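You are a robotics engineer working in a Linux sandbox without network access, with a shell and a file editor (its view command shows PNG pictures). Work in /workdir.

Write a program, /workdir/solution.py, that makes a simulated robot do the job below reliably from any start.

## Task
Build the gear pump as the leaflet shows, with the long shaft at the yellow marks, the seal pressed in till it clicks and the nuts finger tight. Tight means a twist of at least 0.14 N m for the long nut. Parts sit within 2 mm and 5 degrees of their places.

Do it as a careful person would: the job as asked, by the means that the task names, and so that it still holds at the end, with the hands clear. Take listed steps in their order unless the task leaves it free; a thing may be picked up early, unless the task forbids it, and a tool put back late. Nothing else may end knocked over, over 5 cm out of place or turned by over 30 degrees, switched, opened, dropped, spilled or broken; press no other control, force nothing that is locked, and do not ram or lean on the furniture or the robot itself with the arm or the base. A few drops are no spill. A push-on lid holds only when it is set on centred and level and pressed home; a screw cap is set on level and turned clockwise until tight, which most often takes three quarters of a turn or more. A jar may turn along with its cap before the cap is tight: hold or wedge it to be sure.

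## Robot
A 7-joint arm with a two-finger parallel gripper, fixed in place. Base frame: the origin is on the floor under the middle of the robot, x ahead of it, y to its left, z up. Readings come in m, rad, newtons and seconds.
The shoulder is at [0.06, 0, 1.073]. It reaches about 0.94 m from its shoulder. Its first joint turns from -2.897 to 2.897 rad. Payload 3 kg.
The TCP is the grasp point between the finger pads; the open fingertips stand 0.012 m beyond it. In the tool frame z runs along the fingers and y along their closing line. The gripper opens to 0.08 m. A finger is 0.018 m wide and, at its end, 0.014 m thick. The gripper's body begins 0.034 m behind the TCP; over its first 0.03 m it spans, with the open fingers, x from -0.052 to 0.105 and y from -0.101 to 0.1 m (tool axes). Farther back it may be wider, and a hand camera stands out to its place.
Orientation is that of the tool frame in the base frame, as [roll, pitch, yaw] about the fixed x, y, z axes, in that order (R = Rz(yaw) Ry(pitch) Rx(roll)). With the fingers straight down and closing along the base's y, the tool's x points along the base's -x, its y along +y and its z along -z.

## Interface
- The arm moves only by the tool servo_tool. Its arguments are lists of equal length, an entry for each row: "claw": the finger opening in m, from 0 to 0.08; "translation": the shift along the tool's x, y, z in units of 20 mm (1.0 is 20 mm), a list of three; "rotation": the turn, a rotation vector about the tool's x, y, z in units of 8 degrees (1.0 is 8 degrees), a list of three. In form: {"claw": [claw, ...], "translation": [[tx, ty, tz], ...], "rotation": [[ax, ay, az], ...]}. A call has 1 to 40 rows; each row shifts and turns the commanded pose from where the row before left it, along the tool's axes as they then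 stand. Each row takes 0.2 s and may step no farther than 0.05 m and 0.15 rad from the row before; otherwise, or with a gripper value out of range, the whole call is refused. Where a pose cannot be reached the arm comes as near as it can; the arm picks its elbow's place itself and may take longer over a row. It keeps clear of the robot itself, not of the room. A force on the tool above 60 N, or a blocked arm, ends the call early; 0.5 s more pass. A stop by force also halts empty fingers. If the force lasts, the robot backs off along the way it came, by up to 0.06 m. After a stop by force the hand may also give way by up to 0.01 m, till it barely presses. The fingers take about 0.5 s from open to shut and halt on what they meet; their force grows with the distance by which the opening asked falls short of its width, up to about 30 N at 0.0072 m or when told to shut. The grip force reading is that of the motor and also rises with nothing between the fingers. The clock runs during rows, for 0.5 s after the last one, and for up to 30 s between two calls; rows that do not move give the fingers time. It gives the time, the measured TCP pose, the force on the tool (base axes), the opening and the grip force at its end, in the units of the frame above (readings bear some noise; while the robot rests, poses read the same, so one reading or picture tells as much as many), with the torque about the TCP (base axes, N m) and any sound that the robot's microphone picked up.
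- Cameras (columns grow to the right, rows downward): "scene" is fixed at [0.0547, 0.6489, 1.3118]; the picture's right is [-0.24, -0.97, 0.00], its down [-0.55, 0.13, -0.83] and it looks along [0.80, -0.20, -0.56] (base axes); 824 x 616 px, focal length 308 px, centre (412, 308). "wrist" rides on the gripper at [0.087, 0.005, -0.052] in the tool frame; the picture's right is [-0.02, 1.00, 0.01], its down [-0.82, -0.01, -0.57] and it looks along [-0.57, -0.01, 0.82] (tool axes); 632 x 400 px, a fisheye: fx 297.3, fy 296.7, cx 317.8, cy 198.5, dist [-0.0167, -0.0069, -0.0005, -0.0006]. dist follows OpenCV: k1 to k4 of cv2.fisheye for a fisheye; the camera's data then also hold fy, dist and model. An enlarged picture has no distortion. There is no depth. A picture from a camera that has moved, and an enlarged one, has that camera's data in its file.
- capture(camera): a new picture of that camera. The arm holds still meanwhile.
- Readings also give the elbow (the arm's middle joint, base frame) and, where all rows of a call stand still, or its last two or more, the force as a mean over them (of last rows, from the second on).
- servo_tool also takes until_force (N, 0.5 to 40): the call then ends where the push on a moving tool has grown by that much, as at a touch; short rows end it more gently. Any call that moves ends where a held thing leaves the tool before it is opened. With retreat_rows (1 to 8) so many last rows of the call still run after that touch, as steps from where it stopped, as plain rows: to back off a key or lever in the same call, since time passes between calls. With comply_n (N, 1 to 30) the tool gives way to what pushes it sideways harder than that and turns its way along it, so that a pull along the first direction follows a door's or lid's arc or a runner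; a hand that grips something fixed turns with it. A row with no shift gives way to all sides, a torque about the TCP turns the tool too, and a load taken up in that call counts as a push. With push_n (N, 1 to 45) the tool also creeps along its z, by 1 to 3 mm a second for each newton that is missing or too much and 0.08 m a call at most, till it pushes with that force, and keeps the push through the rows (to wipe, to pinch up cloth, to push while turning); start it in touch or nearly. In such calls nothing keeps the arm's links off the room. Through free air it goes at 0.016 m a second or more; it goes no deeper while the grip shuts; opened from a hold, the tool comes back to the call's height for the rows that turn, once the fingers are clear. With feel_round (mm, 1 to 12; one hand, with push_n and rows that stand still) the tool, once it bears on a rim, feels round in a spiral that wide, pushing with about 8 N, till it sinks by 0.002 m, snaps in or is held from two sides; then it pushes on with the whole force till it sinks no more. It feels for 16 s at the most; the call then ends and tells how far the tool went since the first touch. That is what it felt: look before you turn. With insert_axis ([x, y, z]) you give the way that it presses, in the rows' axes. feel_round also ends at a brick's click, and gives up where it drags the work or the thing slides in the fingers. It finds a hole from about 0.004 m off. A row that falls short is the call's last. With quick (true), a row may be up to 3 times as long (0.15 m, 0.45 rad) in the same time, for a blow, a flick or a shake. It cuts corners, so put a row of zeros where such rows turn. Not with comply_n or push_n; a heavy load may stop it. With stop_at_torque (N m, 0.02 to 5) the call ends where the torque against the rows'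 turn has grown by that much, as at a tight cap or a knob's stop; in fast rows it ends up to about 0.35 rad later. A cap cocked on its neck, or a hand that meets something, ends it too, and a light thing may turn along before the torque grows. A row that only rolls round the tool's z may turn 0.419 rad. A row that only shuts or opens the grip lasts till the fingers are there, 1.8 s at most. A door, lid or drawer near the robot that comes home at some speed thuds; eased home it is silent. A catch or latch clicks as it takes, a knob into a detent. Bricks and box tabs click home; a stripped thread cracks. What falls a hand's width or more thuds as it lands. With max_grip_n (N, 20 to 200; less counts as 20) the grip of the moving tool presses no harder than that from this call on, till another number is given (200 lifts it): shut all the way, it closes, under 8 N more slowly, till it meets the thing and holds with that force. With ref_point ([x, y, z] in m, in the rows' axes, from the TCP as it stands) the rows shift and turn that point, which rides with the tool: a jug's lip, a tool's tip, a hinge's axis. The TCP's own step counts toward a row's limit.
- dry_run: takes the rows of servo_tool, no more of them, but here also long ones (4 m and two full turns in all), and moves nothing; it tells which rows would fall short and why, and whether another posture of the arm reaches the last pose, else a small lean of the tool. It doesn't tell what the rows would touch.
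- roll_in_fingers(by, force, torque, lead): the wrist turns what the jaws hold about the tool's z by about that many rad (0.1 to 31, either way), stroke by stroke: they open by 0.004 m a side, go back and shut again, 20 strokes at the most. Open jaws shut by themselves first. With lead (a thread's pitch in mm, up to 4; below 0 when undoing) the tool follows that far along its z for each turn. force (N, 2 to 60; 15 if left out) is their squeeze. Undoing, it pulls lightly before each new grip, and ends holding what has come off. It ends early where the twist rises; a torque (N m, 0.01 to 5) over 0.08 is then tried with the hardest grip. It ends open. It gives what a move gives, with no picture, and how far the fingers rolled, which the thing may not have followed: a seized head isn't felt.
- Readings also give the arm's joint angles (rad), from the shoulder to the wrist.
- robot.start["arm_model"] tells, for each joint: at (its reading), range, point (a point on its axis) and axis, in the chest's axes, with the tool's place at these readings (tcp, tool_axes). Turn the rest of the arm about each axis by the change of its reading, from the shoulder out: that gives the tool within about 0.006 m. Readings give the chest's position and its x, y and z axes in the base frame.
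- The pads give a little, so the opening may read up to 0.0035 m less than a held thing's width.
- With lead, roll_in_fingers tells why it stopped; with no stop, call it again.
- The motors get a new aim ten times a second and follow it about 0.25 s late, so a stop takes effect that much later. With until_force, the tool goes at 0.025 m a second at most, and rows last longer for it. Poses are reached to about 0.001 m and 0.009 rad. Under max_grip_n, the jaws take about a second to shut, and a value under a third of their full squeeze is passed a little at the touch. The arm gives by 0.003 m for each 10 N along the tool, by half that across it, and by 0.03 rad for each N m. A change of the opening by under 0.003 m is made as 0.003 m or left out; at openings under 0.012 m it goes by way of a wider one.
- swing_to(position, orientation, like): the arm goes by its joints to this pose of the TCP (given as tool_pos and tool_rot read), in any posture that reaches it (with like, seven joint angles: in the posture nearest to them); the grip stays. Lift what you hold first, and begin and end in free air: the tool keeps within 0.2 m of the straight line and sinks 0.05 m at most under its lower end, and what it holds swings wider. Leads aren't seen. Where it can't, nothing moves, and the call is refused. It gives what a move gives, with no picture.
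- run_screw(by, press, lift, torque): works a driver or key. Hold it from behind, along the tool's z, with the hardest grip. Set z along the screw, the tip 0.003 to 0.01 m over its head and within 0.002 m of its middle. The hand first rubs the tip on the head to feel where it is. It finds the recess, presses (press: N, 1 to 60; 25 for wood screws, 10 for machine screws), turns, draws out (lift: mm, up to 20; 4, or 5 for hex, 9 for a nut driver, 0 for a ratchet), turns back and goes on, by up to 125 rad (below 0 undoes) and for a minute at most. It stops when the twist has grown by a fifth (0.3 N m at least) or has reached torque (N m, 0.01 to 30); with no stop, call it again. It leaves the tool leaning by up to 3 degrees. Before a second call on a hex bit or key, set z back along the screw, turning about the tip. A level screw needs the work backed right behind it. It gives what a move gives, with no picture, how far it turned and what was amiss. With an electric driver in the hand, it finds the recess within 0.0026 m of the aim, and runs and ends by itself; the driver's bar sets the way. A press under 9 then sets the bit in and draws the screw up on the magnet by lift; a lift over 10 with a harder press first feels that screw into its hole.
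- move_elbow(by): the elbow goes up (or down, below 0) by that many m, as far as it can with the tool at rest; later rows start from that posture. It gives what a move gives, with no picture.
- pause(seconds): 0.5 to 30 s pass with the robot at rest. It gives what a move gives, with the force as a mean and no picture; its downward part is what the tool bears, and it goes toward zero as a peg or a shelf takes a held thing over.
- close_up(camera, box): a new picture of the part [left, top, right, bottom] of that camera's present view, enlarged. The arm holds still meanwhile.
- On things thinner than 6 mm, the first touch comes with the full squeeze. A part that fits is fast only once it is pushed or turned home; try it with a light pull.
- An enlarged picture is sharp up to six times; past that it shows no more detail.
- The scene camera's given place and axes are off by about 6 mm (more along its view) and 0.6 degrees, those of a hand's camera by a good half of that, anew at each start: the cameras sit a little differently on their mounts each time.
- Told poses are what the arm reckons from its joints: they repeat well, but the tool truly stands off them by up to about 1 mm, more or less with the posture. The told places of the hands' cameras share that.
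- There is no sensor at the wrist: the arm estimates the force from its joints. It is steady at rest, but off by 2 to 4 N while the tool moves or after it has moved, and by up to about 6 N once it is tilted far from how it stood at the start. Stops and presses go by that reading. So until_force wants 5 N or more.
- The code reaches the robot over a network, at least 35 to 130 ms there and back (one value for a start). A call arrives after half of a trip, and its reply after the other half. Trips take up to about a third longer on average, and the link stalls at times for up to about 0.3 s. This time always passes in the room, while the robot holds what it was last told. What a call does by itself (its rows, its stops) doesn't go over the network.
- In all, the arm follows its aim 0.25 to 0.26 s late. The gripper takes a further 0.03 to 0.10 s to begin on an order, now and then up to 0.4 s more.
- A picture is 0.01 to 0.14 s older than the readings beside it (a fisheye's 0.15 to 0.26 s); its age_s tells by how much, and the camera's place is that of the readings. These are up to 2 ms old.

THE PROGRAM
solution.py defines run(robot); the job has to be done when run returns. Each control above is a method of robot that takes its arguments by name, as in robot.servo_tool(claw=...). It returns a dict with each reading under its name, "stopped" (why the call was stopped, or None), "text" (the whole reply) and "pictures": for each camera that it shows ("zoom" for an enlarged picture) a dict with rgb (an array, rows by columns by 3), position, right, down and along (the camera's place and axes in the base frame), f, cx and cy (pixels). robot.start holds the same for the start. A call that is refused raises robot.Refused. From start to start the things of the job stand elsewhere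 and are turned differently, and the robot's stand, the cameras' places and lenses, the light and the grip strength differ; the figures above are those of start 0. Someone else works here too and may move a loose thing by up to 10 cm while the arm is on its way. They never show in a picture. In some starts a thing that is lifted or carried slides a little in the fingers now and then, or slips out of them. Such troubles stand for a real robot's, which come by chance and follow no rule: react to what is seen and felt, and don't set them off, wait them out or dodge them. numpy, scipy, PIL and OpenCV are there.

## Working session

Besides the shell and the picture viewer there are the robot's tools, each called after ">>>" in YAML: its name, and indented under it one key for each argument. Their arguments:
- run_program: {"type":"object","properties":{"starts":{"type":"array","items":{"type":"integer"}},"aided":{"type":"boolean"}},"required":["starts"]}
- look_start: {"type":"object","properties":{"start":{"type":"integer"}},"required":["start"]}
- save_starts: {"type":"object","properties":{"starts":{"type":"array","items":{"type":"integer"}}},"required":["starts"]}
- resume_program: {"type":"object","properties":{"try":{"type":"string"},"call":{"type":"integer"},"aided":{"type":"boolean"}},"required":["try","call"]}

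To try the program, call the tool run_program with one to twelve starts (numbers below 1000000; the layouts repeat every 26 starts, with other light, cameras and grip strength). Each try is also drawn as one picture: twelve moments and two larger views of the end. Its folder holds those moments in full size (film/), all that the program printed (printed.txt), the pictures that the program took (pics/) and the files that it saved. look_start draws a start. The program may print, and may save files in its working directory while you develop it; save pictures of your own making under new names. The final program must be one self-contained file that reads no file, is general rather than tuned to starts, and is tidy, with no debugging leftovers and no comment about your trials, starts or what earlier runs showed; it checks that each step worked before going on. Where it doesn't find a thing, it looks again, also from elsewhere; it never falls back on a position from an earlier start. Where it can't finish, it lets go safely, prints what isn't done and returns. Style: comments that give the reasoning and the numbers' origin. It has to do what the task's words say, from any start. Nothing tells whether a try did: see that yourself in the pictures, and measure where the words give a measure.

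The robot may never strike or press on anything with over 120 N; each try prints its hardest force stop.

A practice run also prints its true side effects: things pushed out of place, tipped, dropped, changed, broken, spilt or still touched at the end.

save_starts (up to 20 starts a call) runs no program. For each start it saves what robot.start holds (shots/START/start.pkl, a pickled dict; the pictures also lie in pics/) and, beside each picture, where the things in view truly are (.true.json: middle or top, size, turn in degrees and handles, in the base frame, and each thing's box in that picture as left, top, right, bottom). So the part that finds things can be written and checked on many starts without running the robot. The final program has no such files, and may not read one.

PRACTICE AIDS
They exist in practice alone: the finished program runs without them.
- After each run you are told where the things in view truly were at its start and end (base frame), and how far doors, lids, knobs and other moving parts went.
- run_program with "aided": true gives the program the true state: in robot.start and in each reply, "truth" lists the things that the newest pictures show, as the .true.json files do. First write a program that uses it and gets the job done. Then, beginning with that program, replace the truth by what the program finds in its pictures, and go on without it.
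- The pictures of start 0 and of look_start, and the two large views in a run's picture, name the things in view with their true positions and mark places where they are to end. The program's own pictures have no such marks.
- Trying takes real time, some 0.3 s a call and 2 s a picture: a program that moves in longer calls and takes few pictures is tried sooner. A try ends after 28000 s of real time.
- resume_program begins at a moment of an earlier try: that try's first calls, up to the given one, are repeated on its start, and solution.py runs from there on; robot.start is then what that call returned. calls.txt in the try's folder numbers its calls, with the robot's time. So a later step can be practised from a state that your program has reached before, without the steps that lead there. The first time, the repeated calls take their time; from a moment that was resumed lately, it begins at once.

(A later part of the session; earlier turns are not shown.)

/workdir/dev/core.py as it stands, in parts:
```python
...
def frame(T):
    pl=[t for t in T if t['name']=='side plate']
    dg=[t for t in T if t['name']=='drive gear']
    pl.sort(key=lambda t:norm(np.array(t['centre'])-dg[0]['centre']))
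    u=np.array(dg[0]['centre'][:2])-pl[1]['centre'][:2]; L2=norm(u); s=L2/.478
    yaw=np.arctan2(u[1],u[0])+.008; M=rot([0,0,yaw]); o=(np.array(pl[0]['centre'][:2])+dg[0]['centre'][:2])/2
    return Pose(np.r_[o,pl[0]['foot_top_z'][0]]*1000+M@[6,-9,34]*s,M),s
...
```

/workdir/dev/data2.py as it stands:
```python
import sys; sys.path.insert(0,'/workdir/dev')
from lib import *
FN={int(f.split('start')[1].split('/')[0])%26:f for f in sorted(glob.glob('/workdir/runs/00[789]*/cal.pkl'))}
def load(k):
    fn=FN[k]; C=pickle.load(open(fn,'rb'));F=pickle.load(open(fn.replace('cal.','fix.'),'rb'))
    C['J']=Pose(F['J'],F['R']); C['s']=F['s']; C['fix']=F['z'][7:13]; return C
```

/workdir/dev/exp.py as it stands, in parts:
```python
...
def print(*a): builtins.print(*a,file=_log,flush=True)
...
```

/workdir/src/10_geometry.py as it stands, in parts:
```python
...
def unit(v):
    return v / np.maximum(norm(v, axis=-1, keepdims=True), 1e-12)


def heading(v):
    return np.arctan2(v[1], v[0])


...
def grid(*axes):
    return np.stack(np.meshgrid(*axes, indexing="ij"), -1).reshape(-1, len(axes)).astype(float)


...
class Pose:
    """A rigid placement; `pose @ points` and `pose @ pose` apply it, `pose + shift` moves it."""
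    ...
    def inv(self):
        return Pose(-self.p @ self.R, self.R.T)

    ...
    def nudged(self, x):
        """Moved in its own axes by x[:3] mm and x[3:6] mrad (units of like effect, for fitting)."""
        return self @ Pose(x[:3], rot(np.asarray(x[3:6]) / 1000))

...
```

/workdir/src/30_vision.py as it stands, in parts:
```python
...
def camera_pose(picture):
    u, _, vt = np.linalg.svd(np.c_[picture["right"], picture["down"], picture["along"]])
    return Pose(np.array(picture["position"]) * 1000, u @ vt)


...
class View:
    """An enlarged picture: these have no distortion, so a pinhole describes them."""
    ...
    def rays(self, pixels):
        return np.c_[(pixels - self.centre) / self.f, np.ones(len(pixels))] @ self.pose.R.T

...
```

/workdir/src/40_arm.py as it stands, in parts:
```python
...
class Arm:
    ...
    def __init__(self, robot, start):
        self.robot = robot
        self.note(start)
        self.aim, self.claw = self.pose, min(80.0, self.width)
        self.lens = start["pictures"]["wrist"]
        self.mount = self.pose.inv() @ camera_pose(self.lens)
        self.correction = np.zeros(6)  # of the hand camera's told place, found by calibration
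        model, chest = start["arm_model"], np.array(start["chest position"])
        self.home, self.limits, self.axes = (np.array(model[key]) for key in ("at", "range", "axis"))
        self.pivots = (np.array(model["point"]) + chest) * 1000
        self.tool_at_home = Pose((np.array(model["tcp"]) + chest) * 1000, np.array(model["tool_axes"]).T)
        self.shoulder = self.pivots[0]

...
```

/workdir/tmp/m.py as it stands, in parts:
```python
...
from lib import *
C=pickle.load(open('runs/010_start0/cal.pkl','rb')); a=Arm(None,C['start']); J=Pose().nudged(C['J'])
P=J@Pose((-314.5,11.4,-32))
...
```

View /workdir/tmp/a.png

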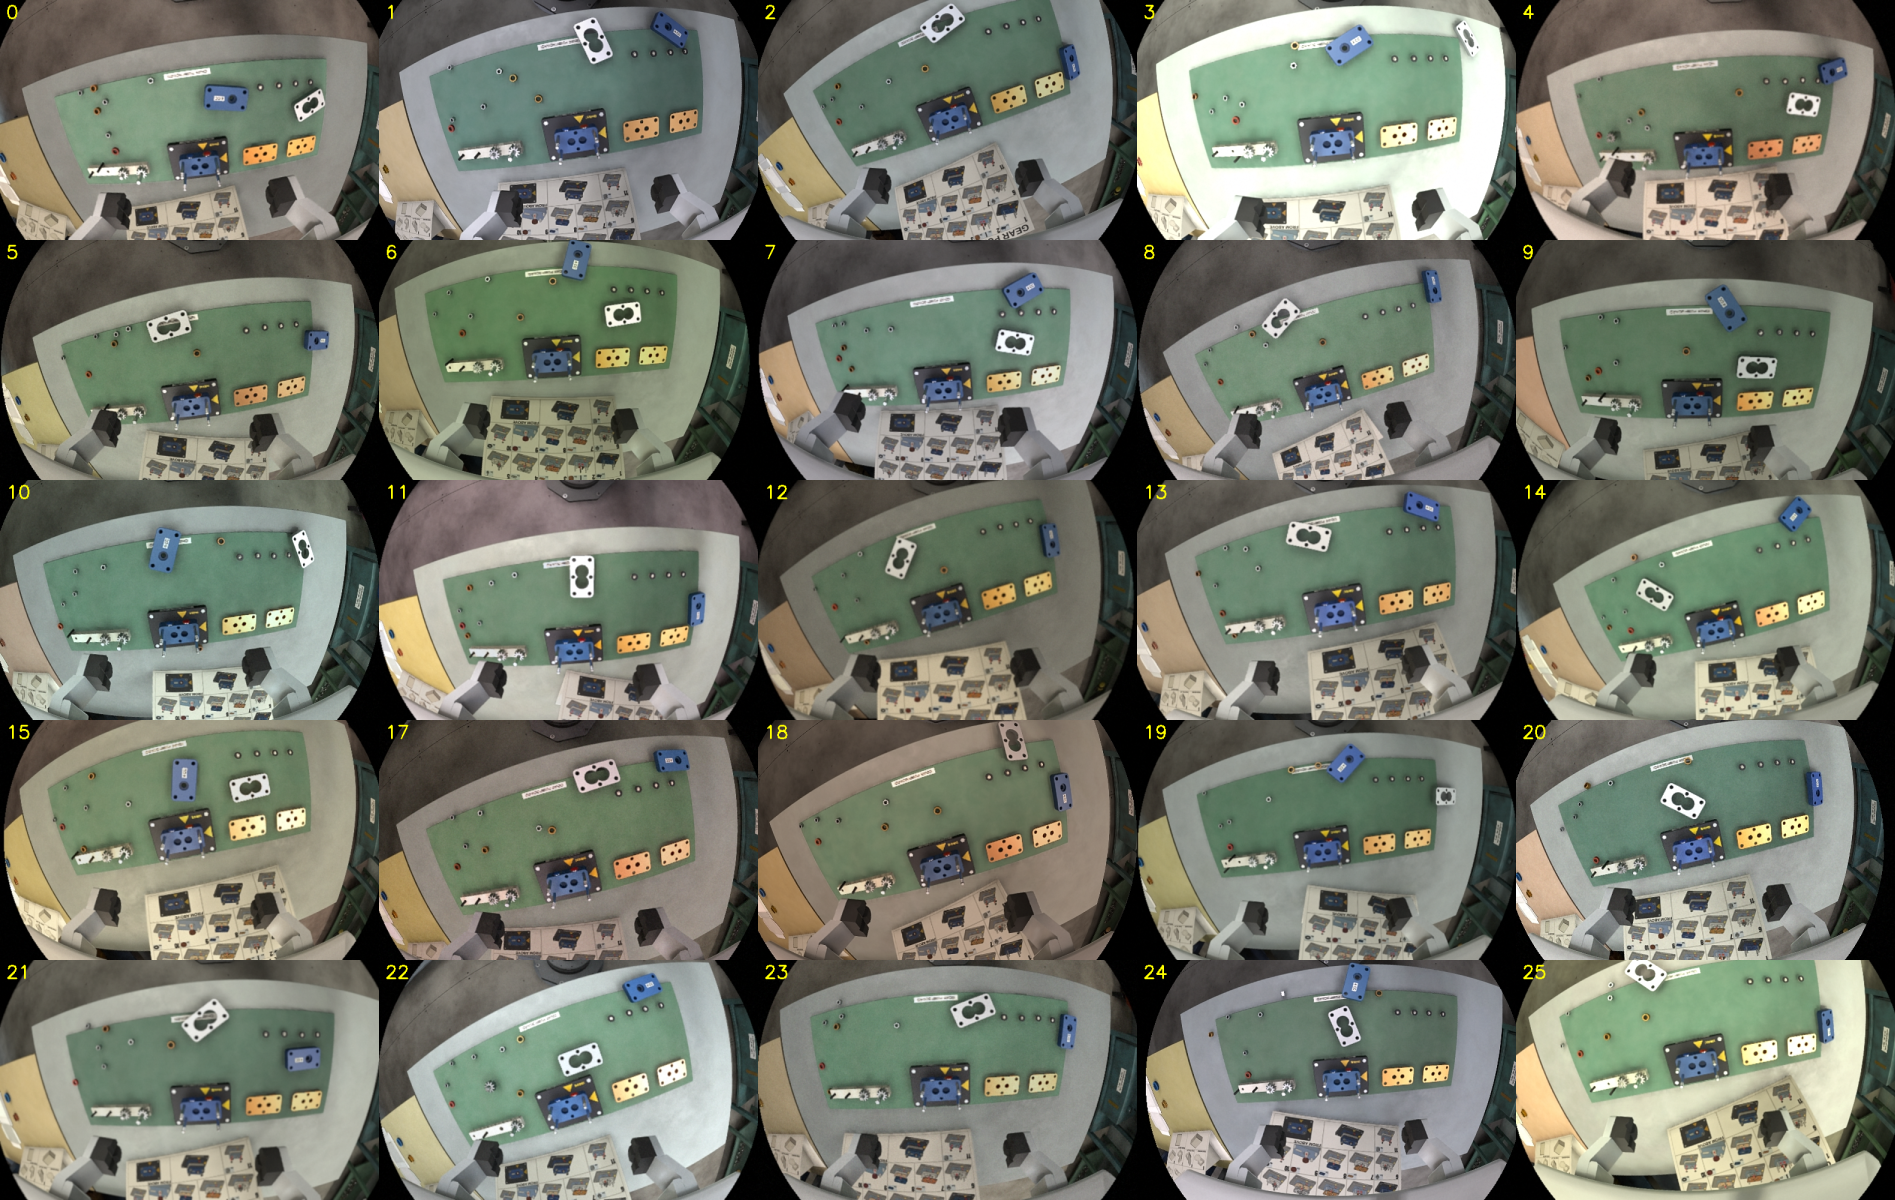

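```bash
cd /workdir && cat > tmp/t1.py <<'E'
from data2 import *
import json,core
for k in range(26):
    T=json.load(open('shots/%d/pics/000_scene.true.json'%k))['things']+json.load(open('shots/%d/pics/000_wrist.true.json'%k))['things']
    T=list({(t['name'],tuple(t['centre'])):t for t in T}.values())
    if k==0: print(set(t['name'] for t in T))
    try: J,s=core.frame(T)
    except Exception as e: continue
    for t in T:
        if 'leaf' in t['name']: print(k,(J.inv()@(np.array(t['centre'])*1000)).round(),np.array(t['size'])*1000,round(t['yaw']-np.degrees(heading(J.R[:,0]))))
E
dev/py tmp/t1.py; ls runs/021_start0/film; python3 -c "
import cv2,numpy as np
a=cv2.imread('runs/021_start0/film.png');print(a.shape)"
```

```text
{'shaft seal', 'drive gear', 'gear housing', 'long nut', 'journal bush', 'pump front cover', 'idler gear', 'side plate', 'thick washer', 'dowel pin'}
00_617s.png
01_650s.png
02_650s.png
03_685s.png
04_685s.png
05_722s.png
06_722s.png
07_762s.png
08_762s.png
09_803s.png
10_803s.png
11_815s.png
(1000, 1280, 3)
```

View /workdir/runs/023_start0/film.png

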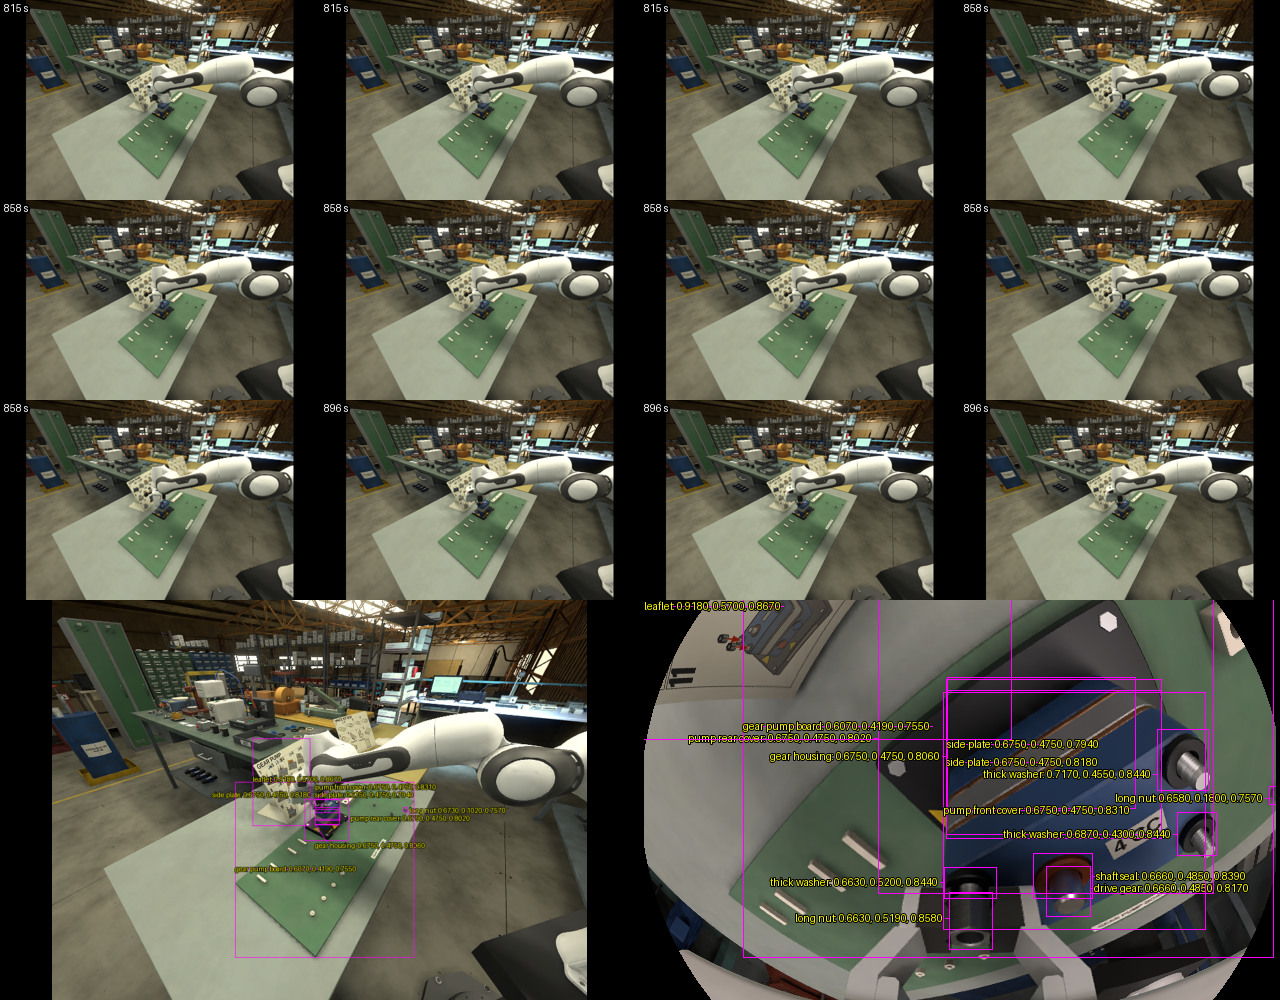

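```bash
cd /workdir && cat > tmp/t1.py <<'E'
from data2 import *
C=pickle.load(open('runs/010_start0/cal.pkl','rb')); J=Pose().nudged(C['J'])
p=C['start']['pictures']['scene']; v=View(p,np.zeros(6))
for px,z in (((305,257),200),((393,211),200),((361,345),-50),((436,282),-50)):
    r=v.rays(np.array([px],float))[0]@J.R; o=J.inv()@v.pose.p; print(o+r*(z-o[2])/r[2])
ims=[]
for k in sorted(FN):
    C=load(k); d=[d for d in C['D'] if d['tag']=='wide'][0]['pic']; J=C['J']
    im=cv2.imdecode(d['png'],1)[...,::-1].copy(); cam=camera_pose(d).nudged(C['fix'])
    us=np.arange(-480,480,2.5); vs=np.arange(220,-340,-2.5); G=grid(vs,us,[-50])[:,[1,0,2]]*C['s']
    q=cam.inv()@(J@G); th=np.arctan2(norm(q[:,:2],axis=1),q[:,2]); td=th*(1+sum(d['dist'][i]*th**(2*i+2) for i in range(4)))
    m=(np.array([d['cx'],d['cy']])+d['f']*td[:,None]*unit(q[:,:2])).reshape(len(vs),len(us),2).astype(np.float32)
    o=cv2.remap(im,m,None,1); o[int((220-80)/2.5),::3]=(0,0,255); o[int((220-130)/2.5),::3]=(255,0,0); cv2.putText(o,str(k),(10,30),0,1,(0,255,255),2); ims.append(o)
cv2.imwrite('tmp/a.png',np.vstack([np.hstack(ims[i:i+5]) for i in range(0,25,5)]))
E
dev/py tmp/t1.py
```

```text
Traceback (most recent call last):
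 File "/workdir/tmp/t1.py", line 3, in <module>
 p=C['start']['pictures']['scene']; v=View(p,np.zeros(6))
 ~~~~~~~~~~~~~~~~~~~~~~^^^^^^^^^
KeyError: 'scene'
```

View /workdir/tmp/a.png

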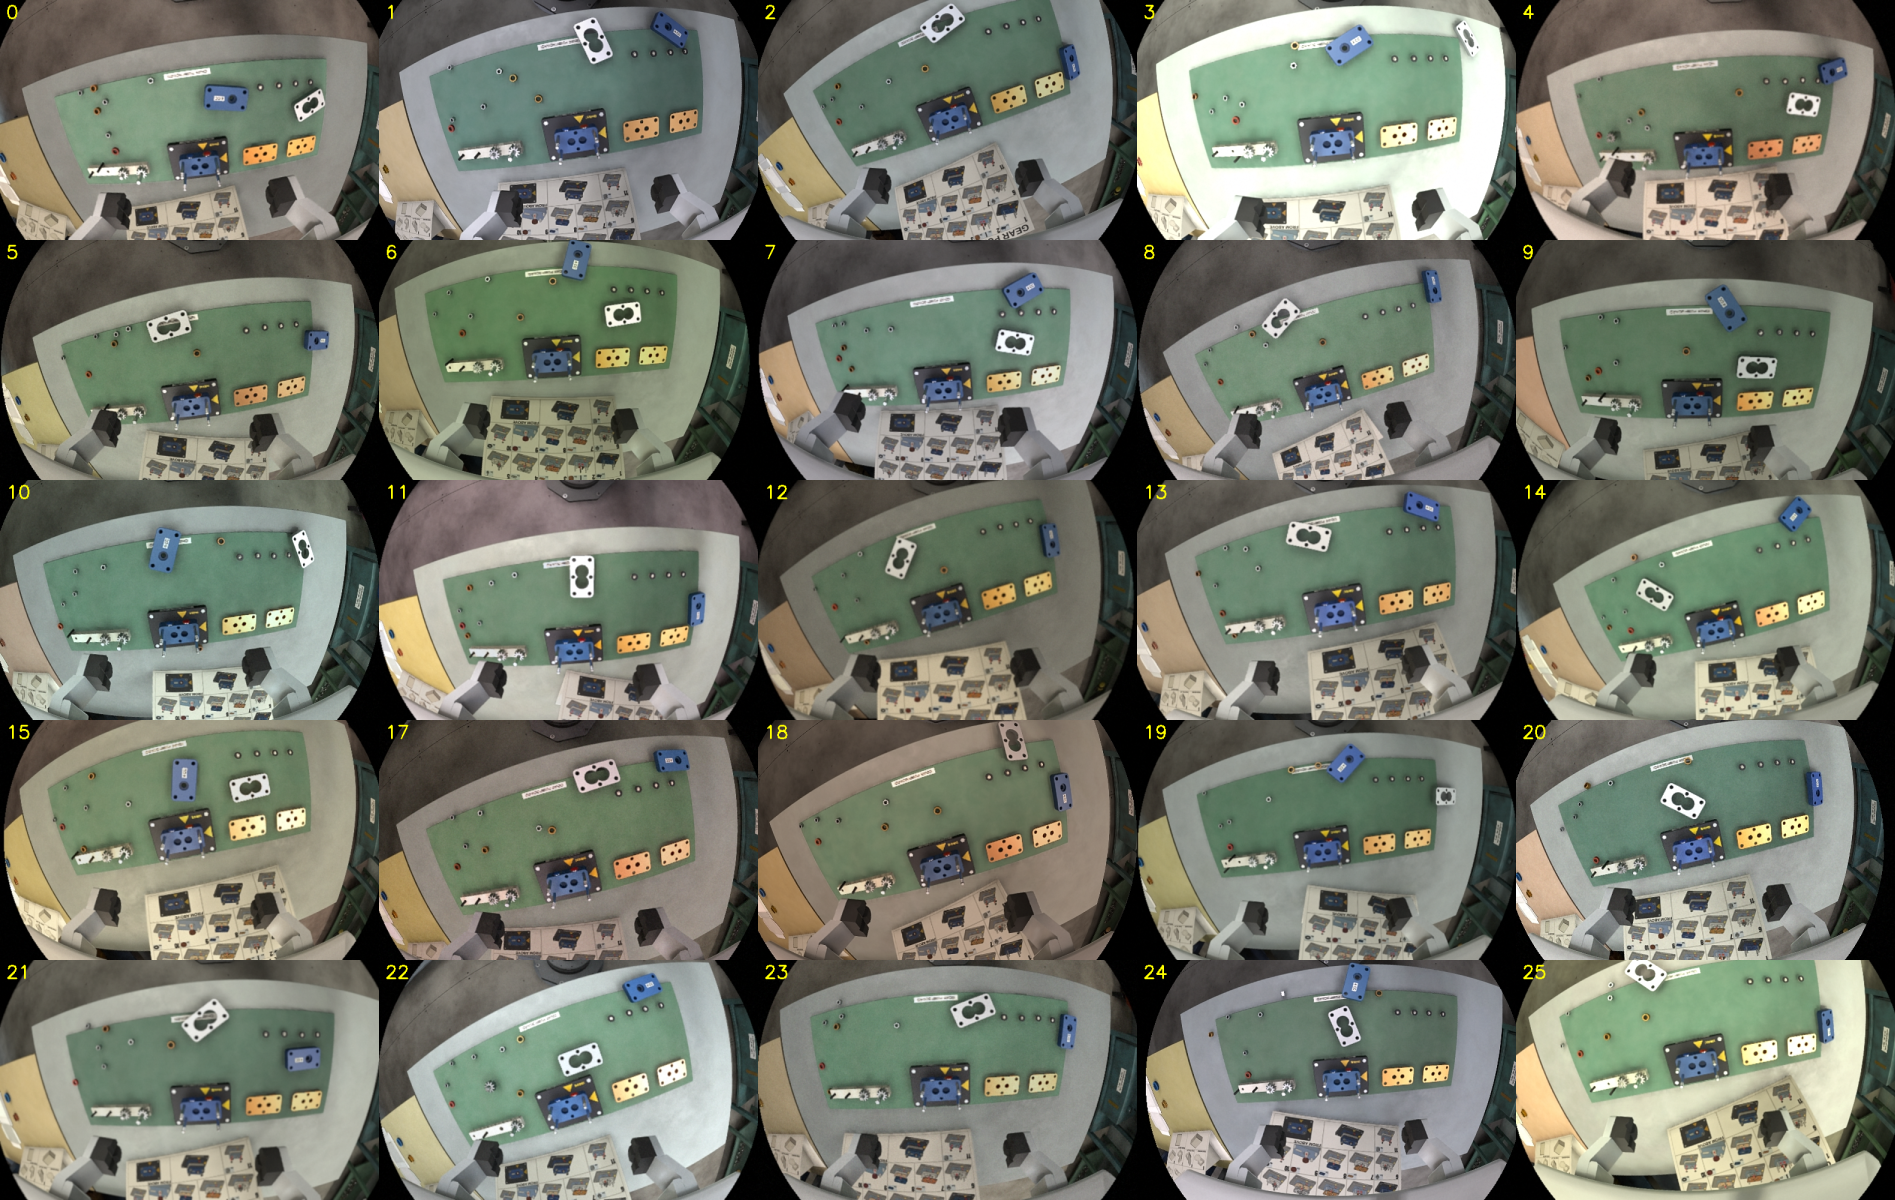

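```bash
cd /workdir && sed -i "s#p=C\['start'\]\['pictures'\]\['scene'\]#p=pickle.load(open('shots/0/start.pkl','rb'))['pictures']['scene']#" tmp/t1.py && dev/py tmp/t1.py
```

```text
[-130.86 254.02 200 ]
[283.16 317.92 200 ]
[-90.24 136.15 -50 ]
[334.88 162.42 -50 ]
```

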